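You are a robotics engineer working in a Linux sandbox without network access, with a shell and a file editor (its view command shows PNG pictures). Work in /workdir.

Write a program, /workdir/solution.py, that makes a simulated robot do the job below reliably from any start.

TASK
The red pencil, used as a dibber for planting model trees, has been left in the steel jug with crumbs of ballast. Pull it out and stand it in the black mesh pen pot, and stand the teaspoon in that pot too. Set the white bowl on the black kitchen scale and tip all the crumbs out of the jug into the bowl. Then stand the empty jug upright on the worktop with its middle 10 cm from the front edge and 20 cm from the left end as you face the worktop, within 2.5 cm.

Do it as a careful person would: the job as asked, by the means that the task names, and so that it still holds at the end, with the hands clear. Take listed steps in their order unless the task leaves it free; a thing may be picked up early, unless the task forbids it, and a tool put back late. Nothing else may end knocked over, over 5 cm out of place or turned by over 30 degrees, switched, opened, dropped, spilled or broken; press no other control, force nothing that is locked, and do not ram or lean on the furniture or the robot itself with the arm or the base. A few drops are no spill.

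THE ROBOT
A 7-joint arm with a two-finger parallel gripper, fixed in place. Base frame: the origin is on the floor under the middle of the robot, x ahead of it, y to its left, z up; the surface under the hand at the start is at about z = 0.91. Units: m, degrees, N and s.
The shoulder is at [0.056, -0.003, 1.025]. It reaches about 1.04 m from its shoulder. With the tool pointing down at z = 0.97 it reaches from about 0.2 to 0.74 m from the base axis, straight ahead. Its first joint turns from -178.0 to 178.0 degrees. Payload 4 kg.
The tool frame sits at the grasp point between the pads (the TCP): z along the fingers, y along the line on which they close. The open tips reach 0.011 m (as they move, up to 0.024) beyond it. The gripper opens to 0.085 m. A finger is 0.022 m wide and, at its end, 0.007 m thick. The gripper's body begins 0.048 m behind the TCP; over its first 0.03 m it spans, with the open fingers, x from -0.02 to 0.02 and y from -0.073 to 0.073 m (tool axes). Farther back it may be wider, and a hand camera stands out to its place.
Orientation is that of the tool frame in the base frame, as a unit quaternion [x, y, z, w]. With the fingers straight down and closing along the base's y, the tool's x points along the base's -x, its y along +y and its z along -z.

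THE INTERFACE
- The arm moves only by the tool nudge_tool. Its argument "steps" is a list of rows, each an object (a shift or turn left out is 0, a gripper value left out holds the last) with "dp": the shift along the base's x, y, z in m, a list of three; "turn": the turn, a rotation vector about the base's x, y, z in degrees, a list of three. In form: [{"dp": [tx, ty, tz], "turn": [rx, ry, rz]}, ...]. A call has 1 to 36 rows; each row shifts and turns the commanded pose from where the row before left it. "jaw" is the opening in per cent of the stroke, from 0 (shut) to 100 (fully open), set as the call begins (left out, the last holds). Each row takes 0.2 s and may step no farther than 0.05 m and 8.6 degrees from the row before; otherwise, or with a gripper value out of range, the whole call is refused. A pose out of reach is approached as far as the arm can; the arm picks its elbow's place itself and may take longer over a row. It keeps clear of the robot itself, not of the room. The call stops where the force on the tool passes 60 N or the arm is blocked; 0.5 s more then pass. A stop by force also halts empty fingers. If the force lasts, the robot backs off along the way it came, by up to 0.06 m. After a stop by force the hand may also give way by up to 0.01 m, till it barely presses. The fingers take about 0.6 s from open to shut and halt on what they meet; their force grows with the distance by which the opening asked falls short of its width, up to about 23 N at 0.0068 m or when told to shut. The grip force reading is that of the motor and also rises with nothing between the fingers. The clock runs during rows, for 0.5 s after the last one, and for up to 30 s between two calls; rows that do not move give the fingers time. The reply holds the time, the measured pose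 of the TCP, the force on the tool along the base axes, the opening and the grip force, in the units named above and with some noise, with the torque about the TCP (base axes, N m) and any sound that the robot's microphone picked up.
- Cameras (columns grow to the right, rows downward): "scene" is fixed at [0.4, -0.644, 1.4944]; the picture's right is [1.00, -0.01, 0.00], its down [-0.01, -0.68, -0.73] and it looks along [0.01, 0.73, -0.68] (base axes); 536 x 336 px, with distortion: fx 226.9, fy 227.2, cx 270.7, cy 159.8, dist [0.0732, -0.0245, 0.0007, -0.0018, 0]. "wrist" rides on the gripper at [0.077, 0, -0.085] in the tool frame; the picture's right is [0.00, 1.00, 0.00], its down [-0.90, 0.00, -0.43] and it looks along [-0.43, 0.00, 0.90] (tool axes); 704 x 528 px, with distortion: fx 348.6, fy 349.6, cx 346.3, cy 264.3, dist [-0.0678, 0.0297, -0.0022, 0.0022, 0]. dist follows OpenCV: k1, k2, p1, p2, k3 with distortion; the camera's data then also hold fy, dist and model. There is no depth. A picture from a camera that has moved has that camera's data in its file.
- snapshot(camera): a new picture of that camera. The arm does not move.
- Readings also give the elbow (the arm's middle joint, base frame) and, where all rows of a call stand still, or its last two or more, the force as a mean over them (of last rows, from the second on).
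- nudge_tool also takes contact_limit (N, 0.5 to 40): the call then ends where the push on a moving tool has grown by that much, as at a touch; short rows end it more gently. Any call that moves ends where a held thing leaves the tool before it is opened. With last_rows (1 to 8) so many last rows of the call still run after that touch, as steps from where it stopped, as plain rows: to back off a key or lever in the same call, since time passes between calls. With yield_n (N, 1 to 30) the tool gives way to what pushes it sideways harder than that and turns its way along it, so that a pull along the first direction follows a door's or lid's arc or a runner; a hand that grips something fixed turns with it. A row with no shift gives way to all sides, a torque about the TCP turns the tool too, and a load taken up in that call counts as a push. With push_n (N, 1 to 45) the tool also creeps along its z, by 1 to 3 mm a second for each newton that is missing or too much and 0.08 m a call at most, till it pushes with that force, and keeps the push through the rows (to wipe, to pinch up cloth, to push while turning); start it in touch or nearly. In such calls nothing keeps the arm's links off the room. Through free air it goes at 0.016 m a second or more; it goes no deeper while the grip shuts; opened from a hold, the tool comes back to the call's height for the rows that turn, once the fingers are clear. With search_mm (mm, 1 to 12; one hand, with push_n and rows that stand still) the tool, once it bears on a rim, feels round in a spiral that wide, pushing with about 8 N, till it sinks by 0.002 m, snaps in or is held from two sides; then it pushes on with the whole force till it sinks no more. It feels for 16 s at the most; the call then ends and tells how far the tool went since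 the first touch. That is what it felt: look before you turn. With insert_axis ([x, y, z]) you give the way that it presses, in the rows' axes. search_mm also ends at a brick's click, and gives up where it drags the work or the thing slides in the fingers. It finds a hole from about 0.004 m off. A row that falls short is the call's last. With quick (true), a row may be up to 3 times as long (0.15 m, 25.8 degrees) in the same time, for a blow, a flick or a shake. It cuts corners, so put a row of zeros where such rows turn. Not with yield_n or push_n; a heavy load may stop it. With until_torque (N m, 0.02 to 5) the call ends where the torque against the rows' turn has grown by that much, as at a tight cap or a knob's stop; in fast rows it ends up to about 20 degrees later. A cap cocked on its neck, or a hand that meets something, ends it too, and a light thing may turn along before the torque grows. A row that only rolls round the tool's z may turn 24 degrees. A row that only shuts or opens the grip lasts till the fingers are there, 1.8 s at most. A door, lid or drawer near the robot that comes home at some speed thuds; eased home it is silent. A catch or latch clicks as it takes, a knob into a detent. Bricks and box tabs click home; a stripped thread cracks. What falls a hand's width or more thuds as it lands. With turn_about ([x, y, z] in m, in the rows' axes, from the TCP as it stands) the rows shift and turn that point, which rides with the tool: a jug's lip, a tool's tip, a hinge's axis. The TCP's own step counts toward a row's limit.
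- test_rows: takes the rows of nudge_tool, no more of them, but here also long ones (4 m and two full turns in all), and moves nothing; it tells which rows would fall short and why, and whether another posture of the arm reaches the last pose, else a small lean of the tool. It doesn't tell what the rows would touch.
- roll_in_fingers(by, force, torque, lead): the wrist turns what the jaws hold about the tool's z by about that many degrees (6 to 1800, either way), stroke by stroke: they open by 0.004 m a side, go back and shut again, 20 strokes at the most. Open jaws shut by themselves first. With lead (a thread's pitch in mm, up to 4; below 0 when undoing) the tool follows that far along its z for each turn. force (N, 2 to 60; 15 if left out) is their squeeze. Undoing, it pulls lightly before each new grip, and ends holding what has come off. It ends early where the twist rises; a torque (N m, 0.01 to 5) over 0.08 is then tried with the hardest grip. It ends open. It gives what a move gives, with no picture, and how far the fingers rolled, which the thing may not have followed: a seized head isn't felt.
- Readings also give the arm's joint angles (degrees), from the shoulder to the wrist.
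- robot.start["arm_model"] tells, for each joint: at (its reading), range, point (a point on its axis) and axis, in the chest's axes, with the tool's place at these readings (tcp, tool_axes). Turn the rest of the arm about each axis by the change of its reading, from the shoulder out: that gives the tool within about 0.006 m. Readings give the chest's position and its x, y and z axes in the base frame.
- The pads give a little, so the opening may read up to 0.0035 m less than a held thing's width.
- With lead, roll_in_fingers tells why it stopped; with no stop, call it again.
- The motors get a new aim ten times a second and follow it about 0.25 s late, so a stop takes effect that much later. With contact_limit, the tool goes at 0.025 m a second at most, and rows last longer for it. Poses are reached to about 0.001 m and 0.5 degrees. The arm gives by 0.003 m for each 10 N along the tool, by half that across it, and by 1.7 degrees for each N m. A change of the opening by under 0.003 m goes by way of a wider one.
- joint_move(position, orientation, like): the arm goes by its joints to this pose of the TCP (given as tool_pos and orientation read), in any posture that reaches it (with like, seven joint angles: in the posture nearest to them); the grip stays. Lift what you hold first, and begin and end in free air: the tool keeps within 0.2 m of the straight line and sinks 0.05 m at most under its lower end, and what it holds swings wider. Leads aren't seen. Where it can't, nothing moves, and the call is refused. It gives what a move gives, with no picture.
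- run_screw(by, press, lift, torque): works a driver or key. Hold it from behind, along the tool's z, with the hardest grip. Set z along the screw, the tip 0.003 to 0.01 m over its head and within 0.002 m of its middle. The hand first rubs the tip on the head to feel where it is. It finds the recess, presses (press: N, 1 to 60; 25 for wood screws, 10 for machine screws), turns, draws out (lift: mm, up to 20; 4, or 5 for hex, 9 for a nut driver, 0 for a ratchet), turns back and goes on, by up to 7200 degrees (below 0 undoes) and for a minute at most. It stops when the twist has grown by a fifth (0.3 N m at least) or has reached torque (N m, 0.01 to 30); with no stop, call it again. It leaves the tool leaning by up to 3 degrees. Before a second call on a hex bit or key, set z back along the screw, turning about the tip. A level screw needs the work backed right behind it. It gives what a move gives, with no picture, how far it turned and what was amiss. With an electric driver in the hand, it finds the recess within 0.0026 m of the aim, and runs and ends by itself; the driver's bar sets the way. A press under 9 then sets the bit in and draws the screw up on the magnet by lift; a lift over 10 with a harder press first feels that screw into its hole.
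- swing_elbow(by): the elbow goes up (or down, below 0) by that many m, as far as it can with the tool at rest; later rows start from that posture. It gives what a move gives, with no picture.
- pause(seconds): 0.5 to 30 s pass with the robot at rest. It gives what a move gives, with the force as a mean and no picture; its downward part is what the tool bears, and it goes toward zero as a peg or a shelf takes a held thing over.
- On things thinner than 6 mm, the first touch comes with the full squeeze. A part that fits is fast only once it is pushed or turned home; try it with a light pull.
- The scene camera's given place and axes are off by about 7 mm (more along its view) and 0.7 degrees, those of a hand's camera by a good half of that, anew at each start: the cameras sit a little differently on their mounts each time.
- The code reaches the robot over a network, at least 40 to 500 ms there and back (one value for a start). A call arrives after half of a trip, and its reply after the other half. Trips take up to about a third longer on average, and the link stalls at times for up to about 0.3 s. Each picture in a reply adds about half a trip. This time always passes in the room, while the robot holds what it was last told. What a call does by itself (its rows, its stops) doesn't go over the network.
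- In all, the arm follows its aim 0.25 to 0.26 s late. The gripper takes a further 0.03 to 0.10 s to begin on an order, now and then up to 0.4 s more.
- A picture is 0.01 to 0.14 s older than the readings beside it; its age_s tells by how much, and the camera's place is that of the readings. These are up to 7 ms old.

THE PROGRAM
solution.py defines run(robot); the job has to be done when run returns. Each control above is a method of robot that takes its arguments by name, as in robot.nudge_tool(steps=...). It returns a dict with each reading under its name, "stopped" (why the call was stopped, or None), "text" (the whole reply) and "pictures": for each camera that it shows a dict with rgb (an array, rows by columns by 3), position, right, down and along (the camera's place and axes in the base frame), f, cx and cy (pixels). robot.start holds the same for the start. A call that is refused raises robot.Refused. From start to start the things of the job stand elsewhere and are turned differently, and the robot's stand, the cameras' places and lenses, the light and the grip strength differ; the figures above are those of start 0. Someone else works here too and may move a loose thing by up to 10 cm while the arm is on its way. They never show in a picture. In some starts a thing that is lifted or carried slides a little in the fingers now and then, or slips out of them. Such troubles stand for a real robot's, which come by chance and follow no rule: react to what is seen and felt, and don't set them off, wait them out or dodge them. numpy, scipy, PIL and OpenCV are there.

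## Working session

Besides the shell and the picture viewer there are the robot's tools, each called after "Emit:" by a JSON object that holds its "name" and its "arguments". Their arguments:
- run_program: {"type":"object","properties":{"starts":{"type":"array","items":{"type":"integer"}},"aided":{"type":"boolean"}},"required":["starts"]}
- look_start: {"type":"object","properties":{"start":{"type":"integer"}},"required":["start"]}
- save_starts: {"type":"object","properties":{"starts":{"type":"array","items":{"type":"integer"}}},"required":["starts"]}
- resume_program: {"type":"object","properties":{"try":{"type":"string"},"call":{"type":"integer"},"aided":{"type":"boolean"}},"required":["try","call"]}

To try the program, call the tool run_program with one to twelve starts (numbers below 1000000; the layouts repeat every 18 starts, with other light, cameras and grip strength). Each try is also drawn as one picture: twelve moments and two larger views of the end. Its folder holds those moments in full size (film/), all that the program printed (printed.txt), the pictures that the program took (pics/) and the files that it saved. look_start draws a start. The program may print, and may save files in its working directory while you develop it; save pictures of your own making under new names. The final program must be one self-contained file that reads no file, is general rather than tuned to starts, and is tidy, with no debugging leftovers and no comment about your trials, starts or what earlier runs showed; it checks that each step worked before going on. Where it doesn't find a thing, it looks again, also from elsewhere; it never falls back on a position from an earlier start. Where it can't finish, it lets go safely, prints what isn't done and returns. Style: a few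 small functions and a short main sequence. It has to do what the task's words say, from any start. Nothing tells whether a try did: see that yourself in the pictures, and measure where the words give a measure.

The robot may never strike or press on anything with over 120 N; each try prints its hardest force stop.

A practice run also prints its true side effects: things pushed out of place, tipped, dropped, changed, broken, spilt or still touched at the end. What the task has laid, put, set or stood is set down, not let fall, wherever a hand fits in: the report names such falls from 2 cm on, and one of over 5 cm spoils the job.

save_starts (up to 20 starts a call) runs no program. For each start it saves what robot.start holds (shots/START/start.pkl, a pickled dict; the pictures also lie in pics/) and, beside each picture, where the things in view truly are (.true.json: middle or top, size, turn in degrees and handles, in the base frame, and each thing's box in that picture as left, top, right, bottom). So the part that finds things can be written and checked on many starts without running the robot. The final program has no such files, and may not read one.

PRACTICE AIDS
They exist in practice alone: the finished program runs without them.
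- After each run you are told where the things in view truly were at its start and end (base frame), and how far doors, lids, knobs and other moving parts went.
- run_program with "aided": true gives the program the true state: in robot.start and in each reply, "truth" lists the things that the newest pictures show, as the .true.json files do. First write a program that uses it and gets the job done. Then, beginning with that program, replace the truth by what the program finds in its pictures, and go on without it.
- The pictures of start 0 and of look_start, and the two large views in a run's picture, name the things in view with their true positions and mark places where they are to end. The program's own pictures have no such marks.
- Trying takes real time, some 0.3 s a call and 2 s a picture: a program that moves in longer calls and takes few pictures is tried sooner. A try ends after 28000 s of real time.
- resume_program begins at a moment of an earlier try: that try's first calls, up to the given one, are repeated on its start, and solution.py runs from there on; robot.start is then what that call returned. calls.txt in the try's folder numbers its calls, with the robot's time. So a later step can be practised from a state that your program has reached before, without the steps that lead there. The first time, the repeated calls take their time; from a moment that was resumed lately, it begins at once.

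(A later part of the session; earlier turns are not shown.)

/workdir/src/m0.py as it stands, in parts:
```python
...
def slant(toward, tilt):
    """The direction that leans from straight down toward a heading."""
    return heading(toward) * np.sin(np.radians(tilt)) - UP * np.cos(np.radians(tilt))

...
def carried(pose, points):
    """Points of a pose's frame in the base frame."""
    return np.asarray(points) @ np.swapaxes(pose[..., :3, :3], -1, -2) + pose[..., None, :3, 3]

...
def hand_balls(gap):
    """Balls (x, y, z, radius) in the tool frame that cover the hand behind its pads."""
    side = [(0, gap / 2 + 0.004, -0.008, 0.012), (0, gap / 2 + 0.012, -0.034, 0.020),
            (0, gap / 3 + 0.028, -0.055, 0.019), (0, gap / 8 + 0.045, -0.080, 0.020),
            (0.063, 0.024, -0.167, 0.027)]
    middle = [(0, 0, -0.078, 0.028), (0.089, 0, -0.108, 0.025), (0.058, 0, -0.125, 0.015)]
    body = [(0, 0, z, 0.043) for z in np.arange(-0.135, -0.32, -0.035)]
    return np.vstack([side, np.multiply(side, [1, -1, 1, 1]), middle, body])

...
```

Emit:
{"name": "run_program", "arguments": {"starts": [18,19,20,21,22,23,25,27,31,32,33,34], "aided": true}}

```text
start 18: the program ran to its end; ended at 42 s after 21 calls; force stops 0; side effects: none; picture: runs/012_start18/film.png
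truly, at the start (base frame, m): pencil middle [0.667, 0.398, 0.914], turned -131.0 degrees; pen pot middle [0.419, 0.038, 0.959], turned 137.0 degrees; teaspoon middle [0.453, -0.458, 0.917], turned -18.0 degrees; mixing bowl middle [0.554, -0.187, 0.944], turned -175.0 degrees; kitchen scale pan top [0.616, 0.05, 0.928], turned -90.0 degrees; ballast jug middle [0.748, 0.25, 0.968], turned -40.0 degrees; hobby cupboard worktop top [0.688, -0.5, 0.91], turned -90.0 degrees; kitchen scale tare button middle [0.512, -0.005, 0.929], slid to -0.0 (shut 0.0, open 0.002); kitchen scale middle [0.598, 0.05, 0.919], turned -90.0 degrees
truly, at the end (base frame, m): pencil middle [0.667, 0.398, 0.914], turned -131.0 degrees; pen pot middle [0.419, 0.038, 0.959], turned 137.0 degrees; teaspoon middle [0.453, -0.458, 0.917], turned -18.0 degrees; mixing bowl middle [0.554, -0.187, 0.944], turned -175.0 degrees; kitchen scale pan top [0.616, 0.05, 0.928], turned -90.0 degrees; ballast jug middle [0.748, 0.25, 0.968], turned -40.0 degrees; small enamel tin middle [0.62, 0.448, 1.018], turned 180.0 degrees; small enamel tin middle [0.62, 0.448, 0.946], turned 180.0 degrees; kitchen scale middle [0.598, 0.05, 0.919], turned -90.0 degrees; top left hobby cupboard drawer middle [0.625, 0.271, 0.778], slid to 0.0 (shut 0.0, open 0.475); lid middle [0.868, -0.05, 0.969], turned -90.0 degrees; spares box middle [0.868, -0.05, 0.94], turned -90.0 degrees
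truly, parts that move: kitchen scale tare button slides from 0 (shut) to 2 (open) mm: -0 at the start, -0 to -0 on the way, -0 at the end; top left hobby cupboard drawer slides from 0 (shut) to 475 (open) mm: 0 at the start, 0 to 0 on the way, 0 at the end
skip [0.5, 0.3, 1.28] (inf, None)
7 41.6

start 19: the program ran to its end; ended at 37 s after 21 calls; force stops 0; side effects: none; picture: runs/012_start19/film.png
truly, at the start (base frame, m): pencil middle [0.667, 0.298, 0.914], turned -131.0 degrees; pen pot middle [0.475, 0.161, 0.959], turned -86.0 degrees; teaspoon middle [0.439, -0.277, 0.917], turned -85.0 degrees; mixing bowl middle [0.51, -0.483, 0.944], turned -87.0 degrees; kitchen scale pan top [0.616, -0.05, 0.928], turned -90.0 degrees; ballast jug middle [0.737, 0.176, 0.968], turned -40.0 degrees; hobby cupboard worktop top [0.688, -0.6, 0.91], turned -90.0 degrees; kitchen scale tare button middle [0.512, -0.105, 0.929], slid to -0.0 (shut 0.0, open 0.002); kitchen scale middle [0.598, -0.05, 0.919], turned -90.0 degrees
truly, at the end (base frame, m): pencil middle [0.667, 0.298, 0.914], turned -131.0 degrees; pen pot middle [0.475, 0.161, 0.959], turned -86.0 degrees; teaspoon middle [0.439, -0.277, 0.917], turned -85.0 degrees; mixing bowl middle [0.51, -0.483, 0.944], turned -87.0 degrees; kitchen scale pan top [0.616, -0.05, 0.928], turned -90.0 degrees; ballast jug middle [0.737, 0.176, 0.968], turned -40.0 degrees; small enamel tin middle [0.62, 0.348, 1.018], turned 180.0 degrees; small enamel tin middle [0.62, 0.348, 0.946], turned 180.0 degrees; kitchen scale middle [0.598, -0.05, 0.919], turned -90.0 degrees; top left hobby cupboard drawer middle [0.625, 0.171, 0.778], slid to 0.0 (shut 0.0, open 0.475); lid middle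 [0.868, -0.15, 0.969], turned -90.0 degrees
truly, parts that move: kitchen scale tare button slides from 0 (shut) to 2 (open) mm: -0 at the start, -0 to -0 on the way, -0 at the end; top left hobby cupboard drawer slides from 0 (shut) to 475 (open) mm: 0 at the start, 0 to 0 on the way, 0 at the end
skip [0.5, 0.3, 1.28] (inf, None)
7 36.5

start 20: the program ran to its end; ended at 32 s after 19 calls; force stops 0; side effects: none; picture: runs/012_start20/film.png
truly, at the start (base frame, m): pencil middle [0.617, 0.348, 0.914], turned -131.0 degrees; pen pot middle [0.498, 0.204, 0.959], turned 88.0 degrees; teaspoon middle [0.354, -0.473, 0.917], turned -103.0 degrees; mixing bowl middle [0.658, -0.359, 0.944], turned 89.0 degrees; kitchen scale pan top [0.566, 0.0, 0.928], turned -90.0 degrees; ballast jug middle [0.701, 0.196, 0.968], turned -40.0 degrees; small enamel tin middle [0.57, 0.398, 1.018], turned 180.0 degrees; small enamel tin middle [0.57, 0.398, 0.946], turned 180.0 degrees; kitchen scale middle [0.548, 0.0, 0.919], turned -90.0 degrees; kitchen scale tare button middle [0.462, -0.055, 0.929], slid to -0.0 (shut 0.0, open 0.002)
truly, at the end (base frame, m): pencil middle [0.617, 0.348, 0.914], turned -131.0 degrees; pen pot middle [0.498, 0.204, 0.959], turned 88.0 degrees; teaspoon middle [0.354, -0.473, 0.917], turned -103.0 degrees; mixing bowl middle [0.658, -0.359, 0.944], turned 89.0 degrees; kitchen scale pan top [0.566, 0.0, 0.928], turned -90.0 degrees; ballast jug middle [0.701, 0.196, 0.968], turned -40.0 degrees; small enamel tin middle [0.57, 0.398, 1.018], turned 180.0 degrees; small enamel tin middle [0.57, 0.398, 0.946], turned 180.0 degrees; kitchen scale middle [0.548, 0.0, 0.919], turned -90.0 degrees; top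 left hobby cupboard drawer middle [0.575, 0.221, 0.778], slid to 0.0 (shut 0.0, open 0.475); lid middle [0.818, -0.1, 0.969], turned -90.0 degrees; spares box middle [0.818, -0.1, 0.94], turned -90.0 degrees
truly, parts that move: kitchen scale tare button slides from 0 (shut) to 2 (open) mm: -0 at the start, -0 to -0 on the way, -0 at the end; top left hobby cupboard drawer slides from 0 (shut) to 475 (open) mm: 0 at the start, 0 to 0 on the way, 0 at the end
skip [0.5, 0.3, 1.28] (inf, None)
7 31.3

start 21: the program ran to its end; ended at 32 s after 19 calls; force stops 0; side effects: none; picture: runs/012_start21/film.png
truly, at the start (base frame, m): pencil middle [0.617, 0.349, 0.914], turned -131.0 degrees; pen pot middle [0.383, 0.2, 0.959], turned -93.0 degrees; teaspoon middle [0.519, -0.482, 0.917], turned -156.0 degrees; mixing bowl middle [0.63, -0.258, 0.944], turned 108.0 degrees; kitchen scale pan top [0.566, 0.0, 0.928], turned -90.0 degrees; ballast jug middle [0.61, 0.18, 0.968], turned -40.0 degrees; hobby cupboard worktop top [0.638, -0.55, 0.91], turned -90.0 degrees; small enamel tin middle [0.57, 0.398, 1.018], turned -180.0 degrees; kitchen scale tare button middle [0.462, -0.055, 0.929], slid to -0.0 (shut 0.0, open 0.002); small enamel tin middle [0.57, 0.398, 0.946], turned -180.0 degrees; kitchen scale middle [0.548, 0.0, 0.919], turned -90.0 degrees
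truly, at the end (base frame, m): pencil middle [0.617, 0.349, 0.914], turned -131.0 degrees; pen pot middle [0.383, 0.2, 0.959], turned -93.0 degrees; teaspoon middle [0.519, -0.482, 0.917], turned -156.0 degrees; mixing bowl middle [0.63, -0.258, 0.944], turned 108.0 degrees; kitchen scale pan top [0.566, 0.0, 0.928], turned -90.0 degrees; ballast jug middle [0.61, 0.18, 0.968], turned -40.0 degrees; hobby cupboard worktop top [0.638, -0.55, 0.91], turned -90.0 degrees; small enamel tin middle [0.57, 0.398, 1.018], turned -180.0 degrees; small enamel tin middle [0.57, 0.398, 0.946], turned -180.0 degrees; kitchen scale middle [0.548, 0.0, 0.919], turned -90.0 degrees; lid middle [0.818, -0.1, 0.969], turned -90.0 degrees
truly, parts that move: kitchen scale tare button slides from 0 (shut) to 2 (open) mm: -0 at the start, -0 to -0 on the way, -0 at the end
skip [0.5, 0.3, 1.28] (inf, None)
7 31.5

start 22: the program ran to its end; ended at 33 s after 19 calls; force stops 0; side effects: none; picture: runs/012_start22/film.png
truly, at the start (base frame, m): pencil middle [0.667, 0.348, 0.914], turned -131.0 degrees; pen pot middle [0.45, 0.168, 0.959], turned 174.0 degrees; teaspoon middle [0.437, -0.441, 0.917], turned 137.0 degrees; mixing bowl middle [0.681, -0.213, 0.944], turned 63.0 degrees; kitchen scale pan top [0.616, 0.0, 0.928], turned -90.0 degrees; ballast jug middle [0.732, 0.19, 0.968], turned -40.0 degrees; hobby cupboard worktop top [0.688, -0.55, 0.91], turned -90.0 degrees; small enamel tin middle [0.62, 0.398, 1.018], turned 180.0 degrees; small enamel tin middle [0.62, 0.398, 0.946], turned 180.0 degrees
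truly, at the end (base frame, m): pencil middle [0.667, 0.348, 0.914], turned -131.0 degrees; pen pot middle [0.45, 0.168, 0.959], turned 174.0 degrees; teaspoon middle [0.437, -0.441, 0.917], turned 137.0 degrees; mixing bowl middle [0.681, -0.213, 0.944], turned 63.0 degrees; kitchen scale pan top [0.616, 0.0, 0.928], turned -90.0 degrees; ballast jug middle [0.732, 0.19, 0.968], turned -40.0 degrees; hobby cupboard worktop top [0.688, -0.55, 0.91], turned -90.0 degrees; small enamel tin middle [0.62, 0.398, 1.018], turned 180.0 degrees; small enamel tin middle [0.62, 0.398, 0.946], turned 180.0 degrees; kitchen scale middle [0.598, 0.0, 0.919], turned -90.0 degrees; lid middle [0.868, -0.1, 0.969], turned -90.0 degrees; spares box middle [0.868, -0.1, 0.94], turned -90.0 degrees
truly, parts that move: kitchen scale tare button slides from 0 (shut) to 2 (open) mm: -0 at the start, -0 to -0 on the way, -0 at the end
skip [0.5, 0.3, 1.28] (inf, None)
7 32.3

start 23: the program ran to its end; ended at 35 s after 21 calls; force stops 0; side effects: none; picture: runs/012_start23/film.png
truly, at the start (base frame, m): pencil middle [0.667, 0.299, 0.914], turned -131.0 degrees; pen pot middle [0.421, 0.126, 0.959], turned -57.0 degrees; teaspoon middle [0.51, -0.638, 0.917], turned 60.0 degrees; mixing bowl middle [0.607, -0.317, 0.944], turned -165.0 degrees; kitchen scale pan top [0.616, -0.05, 0.928], turned -90.0 degrees; ballast jug middle [0.723, 0.148, 0.968], turned -40.0 degrees; hobby cupboard worktop top [0.688, -0.6, 0.91], turned -90.0 degrees; kitchen scale tare button middle [0.512, -0.105, 0.929], slid to -0.0 (shut 0.0, open 0.002); kitchen scale middle [0.598, -0.05, 0.919], turned -90.0 degrees
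truly, at the end (base frame, m): pencil middle [0.667, 0.299, 0.914], turned -131.0 degrees; pen pot middle [0.421, 0.126, 0.959], turned -57.0 degrees; teaspoon middle [0.51, -0.638, 0.917], turned 60.0 degrees; mixing bowl middle [0.607, -0.317, 0.944], turned -165.0 degrees; kitchen scale pan top [0.616, -0.05, 0.928], turned -90.0 degrees; ballast jug middle [0.723, 0.148, 0.968], turned -40.0 degrees; small enamel tin middle [0.62, 0.348, 1.018], turned -180.0 degrees; small enamel tin middle [0.62, 0.348, 0.946], turned -180.0 degrees; kitchen scale middle [0.598, -0.05, 0.919], turned -90.0 degrees; top left hobby cupboard drawer middle [0.625, 0.171, 0.778], slid to 0.0 (shut 0.0, open 0.475); lid middle [0.868, -0.15, 0.969], turned -90.0 degrees; spares box middle [0.868, -0.15, 0.94], turned -90.0 degrees
truly, parts that move: kitchen scale tare button slides from 0 (shut) to 2 (open) mm: -0 at the start, -0 to -0 on the way, -0 at the end; top left hobby cupboard drawer slides from 0 (shut) to 475 (open) mm: 0 at the start, 0 to 0 on the way, 0 at the end
skip [0.5, 0.3, 1.28] (inf, None)
7 35.0

start 25: the program ran to its end; ended at 35 s after 21 calls; force stops 0; side effects: none; picture: runs/012_start25/film.png
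truly, at the start (base frame, m): pencil middle [0.667, 0.349, 0.914], turned -131.0 degrees; pen pot middle [0.443, 0.166, 0.959], turned -71.0 degrees; teaspoon middle [0.475, -0.413, 0.917], turned -32.0 degrees; mixing bowl middle [0.651, -0.267, 0.944], turned -102.0 degrees; kitchen scale pan top [0.616, 0.0, 0.928], turned -90.0 degrees; ballast jug middle [0.723, 0.181, 0.968], turned -40.0 degrees; hobby cupboard worktop top [0.688, -0.55, 0.91], turned -90.0 degrees; kitchen scale tare button middle [0.512, -0.055, 0.929], slid to -0.0 (shut 0.0, open 0.002); kitchen scale middle [0.598, 0.0, 0.919], turned -90.0 degrees
truly, at the end (base frame, m): pencil middle [0.667, 0.349, 0.914], turned -131.0 degrees; pen pot middle [0.443, 0.166, 0.959], turned -71.0 degrees; teaspoon middle [0.475, -0.413, 0.917], turned -32.0 degrees; mixing bowl middle [0.651, -0.267, 0.944], turned -102.0 degrees; kitchen scale pan top [0.616, 0.0, 0.928], turned -90.0 degrees; ballast jug middle [0.723, 0.181, 0.968], turned -40.0 degrees; small enamel tin middle [0.62, 0.398, 1.018], turned -180.0 degrees; small enamel tin middle [0.62, 0.398, 0.946], turned -180.0 degrees; kitchen scale middle [0.598, 0.0, 0.919], turned -90.0 degrees; lid middle [0.868, -0.1, 0.969], turned -90.0 degrees; spares box middle [0.868, -0.1, 0.94], turned -90.0 degrees
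truly, parts that move: kitchen scale tare button slides from 0 (shut) to 2 (open) mm: -0 at the start, -0 to -0 on the way, -0 at the end
skip [0.5, 0.3, 1.28] (inf, None)
7 35.1

start 27: the program ran to its end; ended at 34 s after 21 calls; force stops 0; side effects: none; picture: runs/012_start27/film.png
truly, at the start (base frame, m): pencil middle [0.575, 0.29, 1.033], turned -102.0 degrees; pen pot middle [0.428, 0.16, 0.959], turned -23.0 degrees; teaspoon middle [0.479, -0.604, 0.917], turned 24.0 degrees; mixing bowl middle [0.426, -0.198, 0.944], turned -13.0 degrees; kitchen scale pan top [0.566, 0.0, 0.928], turned -90.0 degrees; ballast jug middle [0.587, 0.229, 0.968], turned -40.0 degrees; hobby cupboard worktop top [0.638, -0.55, 0.91], turned -90.0 degrees; kitchen scale tare button middle [0.462, -0.055, 0.929], slid to -0.0 (shut 0.0, open 0.002); kitchen scale middle [0.548, 0.0, 0.919], turned -90.0 degrees
truly, at the end (base frame, m): pencil middle [0.575, 0.29, 1.033], turned -102.0 degrees; pen pot middle [0.428, 0.16, 0.959], turned -23.0 degrees; teaspoon middle [0.479, -0.604, 0.917], turned 24.0 degrees; mixing bowl middle [0.426, -0.198, 0.944], turned -13.0 degrees; kitchen scale pan top [0.566, 0.0, 0.928], turned -90.0 degrees; ballast jug middle [0.587, 0.229, 0.968], turned -40.0 degrees; hobby cupboard worktop top [0.638, -0.55, 0.91], turned -90.0 degrees; small enamel tin middle [0.57, 0.398, 1.018], turned 180.0 degrees; small enamel tin middle [0.57, 0.398, 0.946], turned 180.0 degrees; kitchen scale middle [0.548, 0.0, 0.919], turned -90.0 degrees; kitchen scale tare button middle [0.462, -0.055, 0.929], slid to -0.0 (shut 0.0, open 0.002)
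truly, parts that move: kitchen scale tare button slides from 0 (shut) to 2 (open) mm: -0 at the start, -0 to -0 on the way, -0 at the end
skip [0.5, 0.3, 1.28] (inf, None)
7 33.6

start 31: the program ran to its end; ended at 41 s after 21 calls; force stops 0; side effects: none; picture: runs/012_start31/film.png
truly, at the start (base frame, m): pencil middle [0.667, 0.348, 0.914], turned -131.0 degrees; pen pot middle [0.493, 0.155, 0.959], turned 179.0 degrees; teaspoon middle [0.433, -0.513, 0.917], turned -120.0 degrees; mixing bowl middle [0.769, -0.291, 0.944], turned -99.0 degrees; kitchen scale pan top [0.616, 0.0, 0.928], turned -90.0 degrees; ballast jug middle [0.709, 0.191, 0.968], turned -40.0 degrees; kitchen scale tare button middle [0.512, -0.055, 0.929], slid to -0.0 (shut 0.0, open 0.002)
truly, at the end (base frame, m): pencil middle [0.667, 0.348, 0.914], turned -131.0 degrees; pen pot middle [0.493, 0.155, 0.959], turned 179.0 degrees; teaspoon middle [0.433, -0.513, 0.917], turned -120.0 degrees; mixing bowl middle [0.769, -0.291, 0.944], turned -99.0 degrees; kitchen scale pan top [0.616, 0.0, 0.928], turned -90.0 degrees; ballast jug middle [0.709, 0.191, 0.968], turned -40.0 degrees; small enamel tin middle [0.62, 0.398, 1.018], turned 180.0 degrees; small enamel tin middle [0.62, 0.398, 0.946], turned 180.0 degrees; kitchen scale middle [0.598, 0.0, 0.919], turned -90.0 degrees; lid middle [0.868, -0.1, 0.969], turned -90.0 degrees; spares box middle [0.868, -0.1, 0.94], turned -90.0 degrees
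truly, parts that move: kitchen scale tare button slides from 0 (shut) to 2 (open) mm: -0 at the start, -0 to -0 on the way, -0 at the end
skip [0.5, 0.3, 1.28] (inf, None)
7 40.6

start 32: the program ran to its end; ended at 35 s after 19 calls; force stops 0; side effects: none; picture: runs/012_start32/film.png
truly, at the start (base frame, m): pencil middle [0.667, 0.348, 0.914], turned -131.0 degrees; pen pot middle [0.523, 0.191, 0.959], turned 176.0 degrees; teaspoon middle [0.439, -0.527, 0.917], turned 63.0 degrees; mixing bowl middle [0.545, -0.264, 0.944], turned 169.0 degrees; kitchen scale pan top [0.616, 0.0, 0.928], turned -90.0 degrees; ballast jug middle [0.751, 0.24, 0.968], turned -40.0 degrees; hobby cupboard worktop top [0.688, -0.55, 0.91], turned -90.0 degrees; small enamel tin middle [0.62, 0.398, 1.018], turned 180.0 degrees; small enamel tin middle [0.62, 0.398, 0.946], turned 180.0 degrees
truly, at the end (base frame, m): pencil middle [0.667, 0.348, 0.914], turned -131.0 degrees; pen pot middle [0.523, 0.191, 0.959], turned 176.0 degrees; teaspoon middle [0.439, -0.527, 0.917], turned 63.0 degrees; mixing bowl middle [0.545, -0.264, 0.944], turned 169.0 degrees; kitchen scale pan top [0.616, 0.0, 0.928], turned -90.0 degrees; ballast jug middle [0.751, 0.24, 0.968], turned -40.0 degrees; hobby cupboard worktop top [0.688, -0.55, 0.91], turned -90.0 degrees; small enamel tin middle [0.62, 0.398, 1.018], turned 180.0 degrees; small enamel tin middle [0.62, 0.398, 0.946], turned 180.0 degrees; kitchen scale middle [0.598, 0.0, 0.919], turned -90.0 degrees; top left hobby cupboard drawer middle [0.625, 0.221, 0.778], slid to 0.0 (shut 0.0, open 0.475); lid middle [0.868, -0.1, 0.969], turned -90.0 degrees
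truly, parts that move: kitchen scale tare button slides from 0 (shut) to 2 (open) mm: -0 at the start, -0 to -0 on the way, -0 at the end; top left hobby cupboard drawer slides from 0 (shut) to 475 (open) mm: 0 at the start, 0 to 0 on the way, 0 at the end
skip [0.5, 0.3, 1.28] (inf, None)
7 34.7

start 33: the program ran to its end; ended at 28 s after 17 calls; force stops 0; side effects: none; picture: runs/012_start33/film.png
truly, at the start (base frame, m): pencil middle [0.617, 0.298, 0.914], turned -131.0 degrees; pen pot middle [0.371, -0.109, 0.959], turned 110.0 degrees; teaspoon middle [0.36, -0.262, 0.917], turned 86.0 degrees; mixing bowl middle [0.531, -0.392, 0.944], turned 83.0 degrees; kitchen scale pan top [0.566, -0.05, 0.928], turned -90.0 degrees; ballast jug middle [0.612, 0.132, 0.968], turned -40.0 degrees; hobby cupboard worktop top [0.638, -0.6, 0.91], turned -90.0 degrees; kitchen scale tare button middle [0.462, -0.105, 0.929], slid to -0.0 (shut 0.0, open 0.002); kitchen scale middle [0.548, -0.05, 0.919], turned -90.0 degrees; small enamel tin middle [0.57, 0.348, 1.018], turned 180.0 degrees
truly, at the end (base frame, m): pencil middle [0.617, 0.298, 0.914], turned -131.0 degrees; pen pot middle [0.371, -0.109, 0.959], turned 110.0 degrees; teaspoon middle [0.36, -0.262, 0.917], turned 86.0 degrees; mixing bowl middle [0.531, -0.392, 0.944], turned 83.0 degrees; kitchen scale pan top [0.566, -0.05, 0.928], turned -90.0 degrees; ballast jug middle [0.612, 0.132, 0.968], turned -40.0 degrees; hobby cupboard worktop top [0.638, -0.6, 0.91], turned -90.0 degrees; small enamel tin middle [0.57, 0.348, 1.018], turned 180.0 degrees; small enamel tin middle [0.57, 0.348, 0.946], turned 180.0 degrees; kitchen scale middle [0.548, -0.05,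 0.919], turned -90.0 degrees; kitchen scale tare button middle [0.462, -0.105, 0.929], slid to -0.0 (shut 0.0, open 0.002); lid middle [0.818, -0.15, 0.969], turned -90.0 degrees
truly, parts that move: kitchen scale tare button slides from 0 (shut) to 2 (open) mm: -0 at the start, -0 to -0 on the way, -0 at the end
skip [0.42, -0.52, 1.3] (np.float64(100.50963821692423), array([-65.02440369,  20.76982046,   0.        ,  65.43397256,
       -20.86535966,  64.6336099 ,  37.95139643]), np.float64(-0.018395878178974784), np.float64(51.433972559141736))
skip [0.5, 0.3, 1.28] (inf, None)
6 28.1

start 34: the program ran to its end; ended at 34 s after 17 calls; force stops 0; side effects: none; picture: runs/012_start34/film.png
truly, at the start (base frame, m): pencil middle [0.617, 0.348, 0.914], turned -131.0 degrees; pen pot middle [0.409, 0.192, 0.959], turned 94.0 degrees; teaspoon middle [0.438, -0.44, 0.917], turned -113.0 degrees; mixing bowl middle [0.646, -0.274, 0.944], turned -80.0 degrees; kitchen scale pan top [0.566, 0.0, 0.928], turned -90.0 degrees; ballast jug middle [0.675, 0.202, 0.968], turned -40.0 degrees; hobby cupboard worktop top [0.638, -0.55, 0.91], turned -90.0 degrees; kitchen scale tare button middle [0.462, -0.055, 0.929], slid to -0.0 (shut 0.0, open 0.002); kitchen scale middle [0.548, 0.0, 0.919], turned -90.0 degrees; small enamel tin middle [0.57, 0.398, 1.018], turned 180.0 degrees
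truly, at the end (base frame, m): pencil middle [0.617, 0.348, 0.914], turned -131.0 degrees; pen pot middle [0.409, 0.192, 0.959], turned 94.0 degrees; teaspoon middle [0.438, -0.44, 0.917], turned -113.0 degrees; mixing bowl middle [0.646, -0.274, 0.944], turned -80.0 degrees; kitchen scale pan top [0.566, 0.0, 0.928], turned -90.0 degrees; ballast jug middle [0.675, 0.202, 0.968], turned -40.0 degrees; hobby cupboard worktop top [0.638, -0.55, 0.91], turned -90.0 degrees; small enamel tin middle [0.57, 0.398, 1.018], turned 180.0 degrees; small enamel tin middle [0.57, 0.398, 0.946], turned 180.0 degrees; kitchen scale middle [0.548, 0.0, 0.919], turned -90.0 degrees; lid middle [0.818, -0.1, 0.969], turned -90.0 degrees; spares box middle [0.818, -0.1, 0.94], turned -90.0 degrees
truly, parts that move: kitchen scale tare button slides from 0 (shut) to 2 (open) mm: -0 at the start, -0 to -0 on the way, -0 at the end
skip [0.42, -0.52, 1.3] (np.float64(100.52145301428615), array([-6.51007890e+01,  2.06328207e+01, -6.36110936e-15,  6.57678356e+01,
       -2.10246712e+01,  6.45300478e+01,  3.80855797e+01]), np.float64(-0.017402913754785705), np.float64(51.767835608452515))
skip [0.5, 0.3, 1.28] (inf, None)
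6 33.1
```

```bash
cd /workdir && mkdir -p dev && cat > dev/data.py <<'E'
import pickle,glob,numpy as np,sys,re
sys.path.insert(0,'/workdir')
def sets():
    out={}
    for f in glob.glob('/workdir/runs/01[12]_start*/views.pkl'):
        out[int(re.search(r'start(\d+)',f).group(1))]=f
    return dict(sorted(out.items(),key=lambda kv:kv[0]%18))
def load(f):
    v=pickle.load(open(f,'rb')); T={}
    for o in v:
        for t in o[1]:
            if t['name']=='small enamel tin' and t['centre'][2]<1: continue
            T[t['name']]=t
    return v,T
E
python - <<'E'
import sys; sys.path.insert(0,'/workdir/dev')
from data import *
import cv2
ims=[]
for s,f in sets().items():
    v,T=load(f)
    p=v[1][0]
    meds=[]
    for o in v:
        a=o[0]['rgb'][:280].reshape(-1,3).astype(float); w=a[(a[:,0]>a[:,2]*1.3)&(a[:,1]>a[:,0]*0.65)&(a[:,2]>a[:,0]*0.4)]
        meds.append(np.median(w,0) if len(w) else np.zeros(3))
    print(s,len(v),p['f'],p['rgb'].shape,p['dist'],' '.join(f'{m[0]:.0f}/{m[1]/m[0]:.2f}/{m[2]/m[0]:.2f}' for m in meds[1:5]))
    im=v[-3 if len(v)<8 else -4][0]['rgb'][...,::-1]; im=cv2.resize(im[:400],(440,250),interpolation=cv2.INTER_AREA); cv2.putText(im,str(s),(5,20),0,0.7,(0,255,255),2); ims.append(im)
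ims+= [ims[0]*0]*2
cv2.imwrite('/tmp/a.png',np.vstack([np.hstack(ims[i:i+4]) for i in range(0,20,4)]))
print(T['lid'],T.get('spares box'))
E
```

```text
18 7 348.6 (528, 704, 3) [-0.0678  0.0297 -0.0022  0.0022  0.    ] 124/0.77/0.56 139/0.78/0.58 150/0.79/0.59 144/0.79/0.59
19 7 348.6 (528, 704, 3) [-0.0678  0.0297 -0.0022  0.0022  0.    ] 175/0.74/0.51 171/0.74/0.52 182/0.75/0.53 194/0.76/0.54
20 7 348.6 (528, 704, 3) [-0.0678  0.0297 -0.0022  0.0022  0.    ] 161/0.78/0.55 166/0.78/0.55 168/0.79/0.56 171/0.80/0.56
21 7 348.6 (528, 704, 3) [-0.0678  0.0297 -0.0022  0.0022  0.    ] 143/0.76/0.56 173/0.77/0.57 172/0.77/0.58 177/0.77/0.58
22 7 348.6 (528, 704, 3) [-0.0678  0.0297 -0.0022  0.0022  0.    ] 156/0.77/0.53 173/0.77/0.54 203/0.78/0.55 195/0.79/0.56
23 7 348.6 (528, 704, 3) [-0.0678  0.0297 -0.0022  0.0022  0.    ] 168/0.73/0.50 169/0.73/0.50 187/0.74/0.52 175/0.75/0.53
6 7 348.6 (528, 704, 3) [-0.0678  0.0297 -0.0022  0.0022  0.    ] 131/0.79/0.58 151/0.79/0.59 154/0.81/0.60 146/0.82/0.64
25 7 348.6 (528, 704, 3) [-0.0678  0.0297 -0.0022  0.0022  0.    ] 174/0.75/0.55 175/0.75/0.55 169/0.76/0.56 195/0.77/0.56
8 8 348.6 (528, 704, 3) [-0.0678  0.0297 -0.0022  0.0022  0.    ] 152/0.79/0.59 172/0.80/0.60 167/0.81/0.61 189/0.80/0.61
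27 7 348.6 (528, 704, 3) [-0.0678  0.0297 -0.0022  0.0022  0.    ] 140/0.78/0.55 160/0.78/0.56 160/0.78/0.56 167/0.79/0.57
10 8 348.6 (528, 704, 3) [-0.0678  0.0297 -0.0022  0.0022  0.    ] 162/0.79/0.57 166/0.79/0.58 176/0.80/0.60 191/0.80/0.60
11 8 348.6 (528, 704, 3) [-0.0678  0.0297 -0.0022  0.0022  0.    ] 148/0.75/0.53 165/0.76/0.53 163/0.77/0.55 153/0.78/0.55
12 8 348.6 (528, 704, 3) [-0.0678  0.0297 -0.0022  0.0022  0.    ] 167/0.75/0.52 180/0.76/0.52 195/0.76/0.53 187/0.78/0.54
31 7 348.6 (528, 704, 3) [-0.0678  0.0297 -0.0022  0.0022  0.    ] 146/0.75/0.53 178/0.76/0.54 170/0.76/0.54 171/0.78/0.55
32 7 348.6 (528, 704, 3) [-0.0678  0.0297 -0.0022  0.0022  0.    ] 150/0.74/0.51 150/0.75/0.51 144/0.76/0.53 173/0.77/0.54
33 6 348.6 (528, 704, 3) [-0.0678  0.0297 -0.0022  0.0022  0.    ] 163/0.73/0.49 171/0.74/0.50 181/0.75/0.50 176/0.78/0.53
34 6 348.6 (528, 704, 3) [-0.0678  0.0297 -0.0022  0.0022  0.    ] 149/0.76/0.56 178/0.78/0.58 154/0.77/0.58 148/0.79/0.61
17 8 348.6 (528, 704, 3) [-0.0678  0.0297 -0.0022  0.0022  0.    ] 165/0.75/0.52 155/0.75/0.52 162/0.76/0.52 174/0.77/0.53
{'name': 'lid', 'centre': [0.818, -0.15, 0.969], 'size': [0.17, 0.098, 0.017], 'yaw': -90.0, 'tilt': 0, 'foot_top_z': [0.961, 0.978]} {'name': 'spares box', 'centre': [0.818, -0.15, 0.94], 'size': [0.162, 0.09, 0.061], 'yaw': -90.0, 'tilt': 0, 'foot_top_z': [0.91, 0.971]}
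```

View /tmp/a.png

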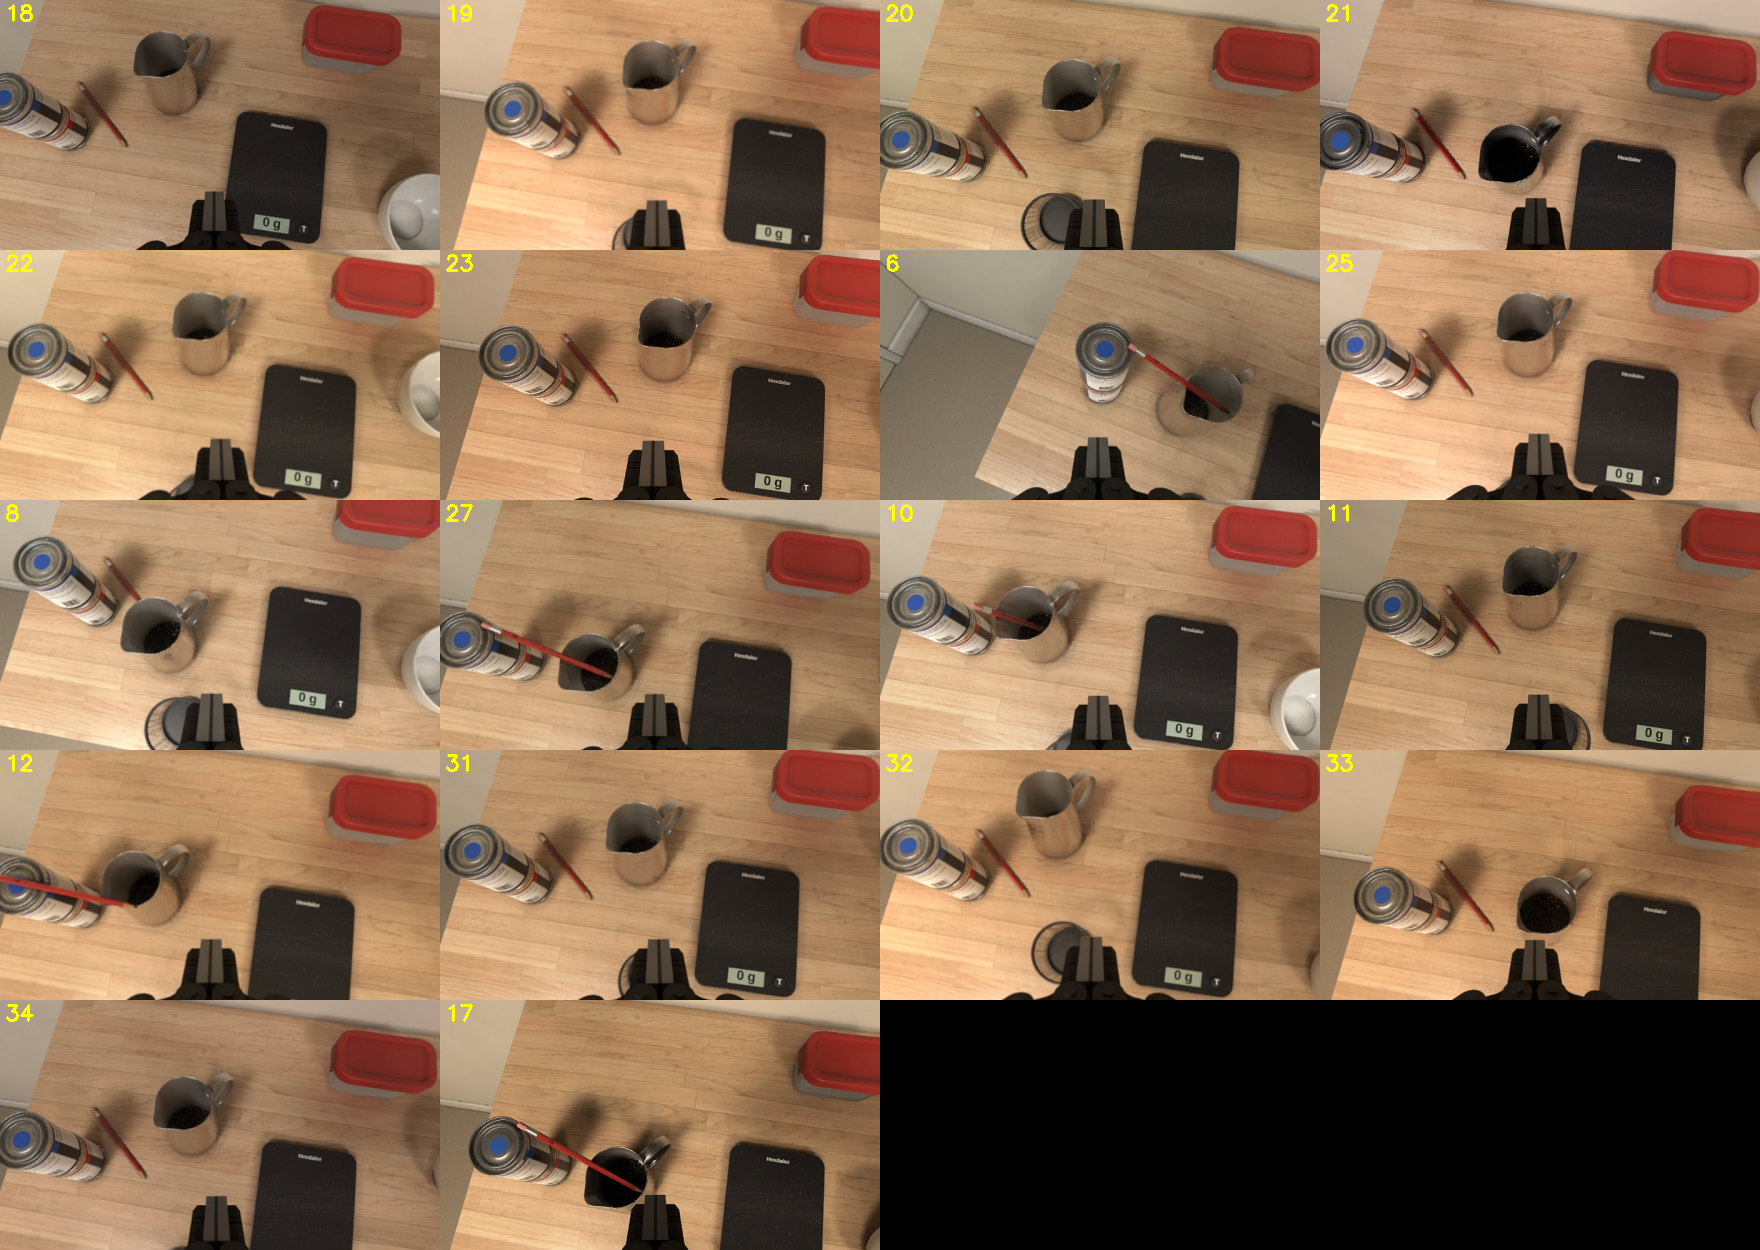

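```bash
cd /workdir && cat > src/g0.py <<'E'
import cv2
import numpy as np
from scipy.optimize import least_squares
from scipy.spatial.transform import Rotation as Rot

inv = np.linalg.inv
UP = np.array([0.0, 0.0, 1.0])
TOP = 0.91

def unit(v):
    return np.asarray(v, float) / np.linalg.norm(v, axis=-1, keepdims=True)

def heading(degrees):
    angle = np.radians(degrees)
    return np.stack([np.cos(angle), np.sin(angle), 0 * angle], -1)

def bearing(v):
    return np.degrees(np.arctan2(v[1], v[0]))

def slant(toward, tilt):
    """The direction that leans from straight down toward a heading."""
    return heading(toward) * np.sin(np.radians(tilt)) - UP * np.cos(np.radians(tilt))

def frame(origin, z, y):
    pose = np.eye(4)
    z = unit(z)
    x = unit(np.cross(y, z))
    pose[:3] = np.column_stack([x, np.cross(z, x), z, origin])
    return pose

def motion(six):
    """The pose, or poses, for a shift and a rotation vector in degrees."""
    six = np.asarray(six, float)
    pose = np.tile(np.eye(4), six.shape[:-1] + (1, 1))
    pose[..., :3, :3] = Rot.from_rotvec(six[..., 3:], degrees=True).as_matrix()
    pose[..., :3, 3] = six[..., :3]
    return pose

def shifted(pose, by):
    pose = pose.copy()
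    pose[..., :3, 3] += by
    return pose

def turned(pose, axis, degrees, about):
    return shifted(motion([0, 0, 0, *unit(axis) * degrees]) @ shifted(pose, -about), about)

def carried(pose, points):
    """Points of a pose's frame in the base frame."""
    return np.asarray(points) @ np.swapaxes(pose[..., :3, :3], -1, -2) + pose[..., None, :3, 3]

def hand_balls(gap):
    """Balls (x, y, z, radius) in the tool frame that cover the hand behind its pads."""
    side = [(0, gap / 2 + 0.004, -0.008, 0.012), (0, gap / 2 + 0.012, -0.034, 0.020),
            (0, gap / 3 + 0.028, -0.055, 0.019), (0, gap / 8 + 0.045, -0.080, 0.020),
            (0.063, 0.024, -0.167, 0.027)]
    middle = [(0, 0, -0.078, 0.028), (0.089, 0, -0.108, 0.025), (0.058, 0, -0.125, 0.015)]
    body = [(0, 0, z, 0.043) for z in np.arange(-0.135, -0.32, -0.035)]
    return np.vstack([side, np.multiply(side, [1, -1, 1, 1]), middle, body])
E
cat > dev/v0.py <<'E'
exec(open('/workdir/src/g0.py').read())
class View:
    def __init__(self, picture, tool, gap, eye):
        self.lens = np.array([[picture['f'], 0, picture['cx']], [0, picture['fy'], picture['cy']], [0, 0, 1]])
        self.rgb = cv2.undistort(picture['rgb'].astype(np.float32), self.lens, np.array(picture['dist']))
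        self.tool, self.eye, self.gap = tool, eye, gap
    def project(self, points):
        seen = carried(inv(self.tool @ self.eye.mount), points) @ self.lens.T
        return (seen[..., :2] / np.maximum(seen[..., 2:], 1e-3)).astype(np.float32)
    def sample(self, image, points):
        return cv2.remap(image, self.project(points), None, cv2.INTER_LINEAR)
    def ground(self, pixels, mount, z=TOP):
        camera = self.tool @ mount
        rays = np.column_stack([pixels, np.ones(len(pixels))]) @ (camera[:3, :3] @ inv(self.lens)).T
        return camera[:3, 3] + rays * (z - camera[2, 3]) / rays[:, 2:]
def plane(z, step):
    x, y = np.meshgrid(np.arange(0.25, 1.0, step), np.arange(-0.85, 0.7, step), indexing='ij')
    return np.dstack([x, y, np.full_like(x, z)])
class Eye:
    def calibrate(self, views):
        grid = plane(TOP, 0.00125)
        maps = []
        for view in views:
            r, g, b = np.moveaxis(view.sample(view.rgb, grid), -1, 0)
            wood = cv2.erode(np.uint8((r > 1.45 * b) & (r < 2.3 * b) & (g > 0.68 * r) & (r > 70)), np.ones((31, 31)))
            maps.append((np.uint8(np.clip(128 + 8 * (g - cv2.GaussianBlur(g, None, 5)), 0, 255)), wood))
        pairs = []
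        for i in range(len(views)):
            for j in range(i):
                corners = cv2.goodFeaturesToTrack(maps[i][0], 150, 0.05, 12, mask=maps[i][1] & maps[j][1], blockSize=15)
                if corners is None: continue
                found, ok, _ = cv2.calcOpticalFlowPyrLK(maps[i][0], maps[j][0], corners, None, winSize=(31, 31), maxLevel=2)
                a, b = (np.column_stack([grid[0, 0, :2] + 0.00125 * p[ok > 0][:, ::-1], np.full(ok.sum(), TOP)]) for p in (corners, found))
                pairs.append((views[i], views[i].project(a), views[j], views[j].project(b)))
        spread = np.repeat([0.003, 0.3], 3)
        def misfit(six):
            mount = self.mount @ motion(six * spread)
            return np.concatenate([(a.ground(p, mount) - b.ground(q, mount))[:, :2].ravel() / 0.0003 for a, p, b, q in pairs] + [six])
        r = least_squares(misfit, np.zeros(6), loss='cauchy')
        self.mount = self.mount @ motion(r.x * spread)
        cov = inv(r.jac.T @ r.jac)
        return r.x * spread, len(r.fun) // 2, np.median(abs(r.fun)) * 0.3, np.mean(abs(r.fun) < 2), np.sqrt(np.diag(cov)) * spread
E
cat > dev/t_cal.py <<'E'
import time
from data import *
exec(open('/workdir/dev/v0.py').read())
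np.set_printoptions(precision=2,suppress=True,linewidth=200)
M={}
for s,f in sets().items():
    v,T=load(f); eye=Eye(); p=v[0][0]
    eye.mount=inv(v[0][3])@frame(p['position'],p['along'],p['down']); m0=eye.mount.copy()
    views=[View(o[0],o[3],o[2],eye) for o in v]
    t=time.time(); x,n,med,inl,sd=eye.calibrate(views[1:6]); k=[1e3]*3+[1]*3
    M[s]=eye.mount
    eye.mount=m0; x2=eye.calibrate([views[0]]+views[-3:])[0]
    print(s,x*k,n,round(med,2),round(inl,2),sd*k,x2*k,round(time.time()-t,1))
print(m0.round(4)); pickle.dump(M,open('/workdir/dev/mounts.pkl','wb'))
E
cd dev && python t_cal.py
```

```text
18 [ 4.19  4.36 -5.6  -0.33  0.32  0.17] 826 0.45 0.59 [0.36 0.32 0.07 0.01 0.01 0.02] [ 1.34 -2.43 -7.53 -0.06  0.19  0.13] 1.2
19 [ 4.3  -3.28  1.07 -0.58  0.09  0.56] 620 0.49 0.54 [0.25 0.29 0.06 0.01 0.01 0.01] [-0.64 -6.95 -0.55 -0.64  0.01  0.4 ] 1.1
20 [-6.17 -1.42  5.22  0.1  -0.31 -0.4 ] 691 0.45 0.63 [0.29 0.44 0.08 0.02 0.01 0.02] [ 1.7  -2.69  4.91  0.12 -0.21  0.25] 1.0
21 [ 3.86  0.49  3.18  0.29  0.22 -0.06] 721 0.49 0.56 [0.31 0.3  0.07 0.01 0.01 0.02] [-2.68  3.77  2.02  0.21  0.44  0.03] 1.0
22 [-2.2   5.12 -0.42  0.18  0.5  -0.27] 756 0.4 0.6 [0.32 0.36 0.07 0.01 0.01 0.02] [-2.92  1.58 -1.16  0.2   0.48 -0.27] 1.3
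23 [ 1.85  3.06  6.7  -0.29  0.27 -0.03] 473 0.36 0.65 [0.34 0.39 0.07 0.02 0.01 0.02] [ 1.89  0.87  6.48 -0.14  0.24 -0.03] 1.0
6 [-7.06  2.72 -2.79  0.2  -0.14 -0.41] 649 0.3 0.72 [0.35 0.35 0.1  0.02 0.01 0.02] [-1.61  2.56 -1.83  0.07 -0.01 -0.25] 1.0
25 [-3.04  7.24  2.27 -0.04  0.03 -0.04] 587 0.28 0.69 [0.25 0.33 0.06 0.01 0.01 0.01] [-1.59  5.03  3.45 -0.09  0.09 -0.09] 0.9
8 [-5.54 -2.33  7.22 -0.44 -0.03 -0.56] 700 0.33 0.72 [0.32 0.32 0.07 0.01 0.01 0.02] [ 1.41 -1.83  6.89 -0.42  0.05 -0.17] 1.0
27 [-3.04 -2.79 -4.45 -0.09  0.16 -0.36] 801 0.28 0.72 [0.25 0.31 0.06 0.01 0.01 0.01] [ 0.92 -1.76 -2.67 -0.02  0.35 -0.17] 1.0
10 [ 0.64  4.46  2.18  0.39 -0.02  0.11] 786 0.34 0.64 [0.29 0.26 0.06 0.01 0.01 0.01] [10.56  1.37  1.97  0.53  0.02  0.12] 0.9
11 [-4.02  0.62  2.69  0.04 -0.13 -0.36] 643 0.34 0.7 [0.24 0.3  0.06 0.01 0.01 0.01] [-0.58 -1.26  1.93  0.05 -0.04 -0.12] 0.9
12 [ 7.22  2.67  3.56 -0.21  0.17  0.03] 868 0.27 0.73 [0.2  0.29 0.06 0.01 0.01 0.01] [ 3.95  0.33  2.56 -0.21  0.13 -0.09] 1.0
31 [ 3.28  7.34  6.01  0.04 -0.03  0.8 ] 814 0.5 0.54 [0.3  0.38 0.07 0.02 0.01 0.02] [ 0.23  0.52  3.05  0.24 -0.02  0.99] 1.1
32 [ 0.75  7.13  7.48 -0.23  0.03 -0.24] 751 0.47 0.62 [0.31 0.37 0.09 0.02 0.01 0.01] [ 4.37  3.45  7.08 -0.12  0.04  0.09] 1.0
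33 [ 1.59  1.79 -3.2   0.28  0.46 -0.11] 1008 0.23 0.73 [0.11 0.15 0.05 0.01 0.   0.01] [ 0.83  0.22 -3.66  0.29  0.35 -0.17] 1.1
34 [ 4.25 -6.23  1.29  0.17  0.17  0.13] 995 0.61 0.5 [0.21 0.3  0.07 0.01 0.01 0.01] [-0.42 -1.13  2.17  0.34  0.11 -0.18] 1.1
17 [-9.21 10.44  5.57 -0.27 -0.11 -0.64] 745 0.59 0.5 [0.33 0.37 0.09 0.01 0.01 0.01] [ 1.59 -1.91  3.19 -0.08  0.11  0.08] 1.1
[[ 0.   -0.9  -0.43  0.08]
 [ 1.    0.    0.   -0.  ]
 [-0.   -0.43  0.9  -0.08]
 [ 0.    0.    0.    1.  ]]
```

```bash
cd /workdir/dev && python - <<'E'
s=open('v0.py').read()
s=s.replace("self.tool, self.eye, self.gap = tool, eye, gap","self.tool, self.eye, self.gap = frame(picture['position'], picture['along'], picture['down']) @ inv(eye.given), eye, gap; self.t0=tool")
open('v0.py','w').write(s)
s=open('t_cal.py').read()
s=s.replace("m0=eye.mount.copy()","m0=eye.given=eye.mount.copy()")
s=s.replace("    M[s]=eye.mount","    M[s]=eye.mount\n    if s in (17,18): print([np.r_[1e3*(w.tool-w.t0)[:3,3],Rot.from_matrix((w.tool@inv(w.t0))[:3,:3]).as_rotvec(degrees=True)] for w in views])")
open('t_cal.py','w').write(s)
E
python t_cal.py
```

```text
[array([ 0.,  0.,  0.,  0., -0., -0.]), array([ 1.53,  2.44,  0.14, -0.05, -0.17, -0.  ]), array([ 1.08,  1.23, -0.24,  0.1 , -0.24,  0.04]), array([ 0.71,  1.69, -0.6 ,  0.01, -0.09,  0.05]), array([ 0.73,  2.1 , -0.09, -0.02, -0.28,  0.07]), array([ 0.73,  2.03, -0.21,  0.1 , -0.07,  0.03]), array([ 0.36,  2.39, -0.51,  0.05, -0.13,  0.13])]
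18 [ 0.41 -0.58 -7.28 -0.21  0.33 -0.06] 837 0.14 0.82 [0.21 0.22 0.05 0.01 0.   0.01] [ 1.81 -1.28 -7.37 -0.08  0.23 -0.04] 1.1
19 [ 0.14 -8.65 -0.05 -0.74 -0.06  0.31] 614 0.24 0.71 [0.23 0.25 0.05 0.01 0.01 0.01] [ 0.72 -6.52  0.45 -0.66 -0.02  0.34] 0.9
20 [ 2.35 -2.15  5.22  0.15 -0.1   0.18] 693 0.19 0.78 [0.22 0.27 0.05 0.01 0.01 0.01] [ 1.54 -3.48  5.17  0.14 -0.12  0.15] 0.9
21 [ 1.89 -0.27  3.38  0.46  0.26 -0.16] 671 0.16 0.81 [0.22 0.23 0.05 0.01 0.01 0.01] [-3.6   4.13  3.14  0.24  0.36 -0.38] 1.1
22 [-1.65  6.21  0.12  0.23  0.35 -0.26] 753 0.17 0.72 [0.23 0.24 0.05 0.01 0.01 0.01] [-2.73  1.74 -1.15  0.19  0.44 -0.23] 1.0
23 [ 1.79 -0.18  5.76 -0.16  0.23 -0.11] 492 0.19 0.73 [0.25 0.29 0.05 0.01 0.01 0.01] [ 2.37  0.31  6.1  -0.15  0.22 -0.05] 1.0
6 [-0.8   0.68 -2.43 -0.13 -0.05 -0.05] 660 0.2 0.77 [0.29 0.29 0.07 0.02 0.01 0.02] [-0.12  2.19 -2.22  0.02 -0.08 -0.11] 1.0
25 [-1.29  6.61  2.45 -0.05  0.02  0.01] 599 0.18 0.76 [0.25 0.31 0.06 0.01 0.01 0.01] [-1.16  4.34  1.8  -0.02  0.05  0.08] 1.0
8 [ 3.59 -2.09  7.09 -0.38  0.21 -0.09] 704 0.16 0.77 [0.22 0.24 0.04 0.01 0.   0.01] [ 2.24 -0.87  7.95 -0.34  0.17 -0.23] 1.0
27 [ 0.89  1.22 -2.47  0.13  0.11 -0.05] 919 0.31 0.65 [0.21 0.28 0.06 0.01 0.   0.01] [ 0.54 -1.44 -2.57 -0.06  0.22 -0.2 ] 1.1
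10 [ 0.43 -0.82  1.02  0.44  0.01  0.08] 777 0.19 0.81 [0.24 0.25 0.05 0.01 0.   0.01] [ 3.12 -1.68  0.81  0.35  0.08  0.02] 1.0
11 [-1.58  0.48  3.08  0.09 -0.1  -0.19] 615 0.23 0.76 [0.23 0.27 0.06 0.01 0.01 0.01] [-0.73 -1.39  2.58  0.08 -0.07 -0.17] 1.0
12 [ 4.61  3.22  3.87 -0.16  0.15 -0.11] 878 0.21 0.74 [0.17 0.23 0.05 0.01 0.   0.01] [ 3.26  1.08  3.58 -0.21  0.14 -0.18] 1.0
31 [-0.15  2.44  5.59  0.09 -0.1   0.66] 815 0.23 0.71 [0.26 0.28 0.05 0.01 0.01 0.01] [ 0.25  1.87  5.37  0.12 -0.12  0.66] 1.0
32 [ 2.9   4.18  6.81 -0.09  0.05 -0.07] 762 0.19 0.75 [0.23 0.26 0.06 0.01 0.01 0.01] [ 3.12  3.05  6.8  -0.11  0.08  0.  ] 1.0
33 [ 1.52 -0.23 -4.14  0.27  0.22 -0.22] 1017 0.22 0.7 [0.1  0.16 0.04 0.01 0.   0.01] [ 1.02  0.81 -3.79  0.25  0.27 -0.25] 1.1
34 [ 0.71 -2.83  2.09  0.26  0.08 -0.  ] 996 0.18 0.73 [0.14 0.2  0.04 0.01 0.01 0.01] [ 0.49 -1.83  2.61  0.31  0.06 -0.04] 0.9
[array([ 0.,  0.,  0., -0.,  0.,  0.]), array([ 0.11, -1.57,  0.09,  0.07,  0.03, -0.12]), array([-0.12, -2.4 ,  0.16,  0.16,  0.07, -0.07]), array([ 0.28, -1.56,  0.3 ,  0.27,  0.31, -0.03]), array([ 0.84, -2.37,  0.47, -0.01, -0.06, -0.06]), array([ 0.69, -1.25,  0.26,  0.03,  0.01, -0.12]), array([ 0.77, -1.75,  0.23, -0.04,  0.12,  0.02]), array([ 0.48, -1.44,  0.19,  0.04,  0.09, -0.04])]
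17 [ 5.88 -4.09  2.59  0.11  0.17  0.33] 723 0.23 0.8 [0.22 0.25 0.06 0.01 0.   0.01] [ 0.59 -2.3   2.24 -0.1   0.08  0.08] 0.7
[[ 0.   -0.9  -0.43  0.08]
 [ 1.    0.    0.   -0.  ]
 [-0.   -0.43  0.9  -0.08]
 [ 0.    0.    0.    1.  ]]
```

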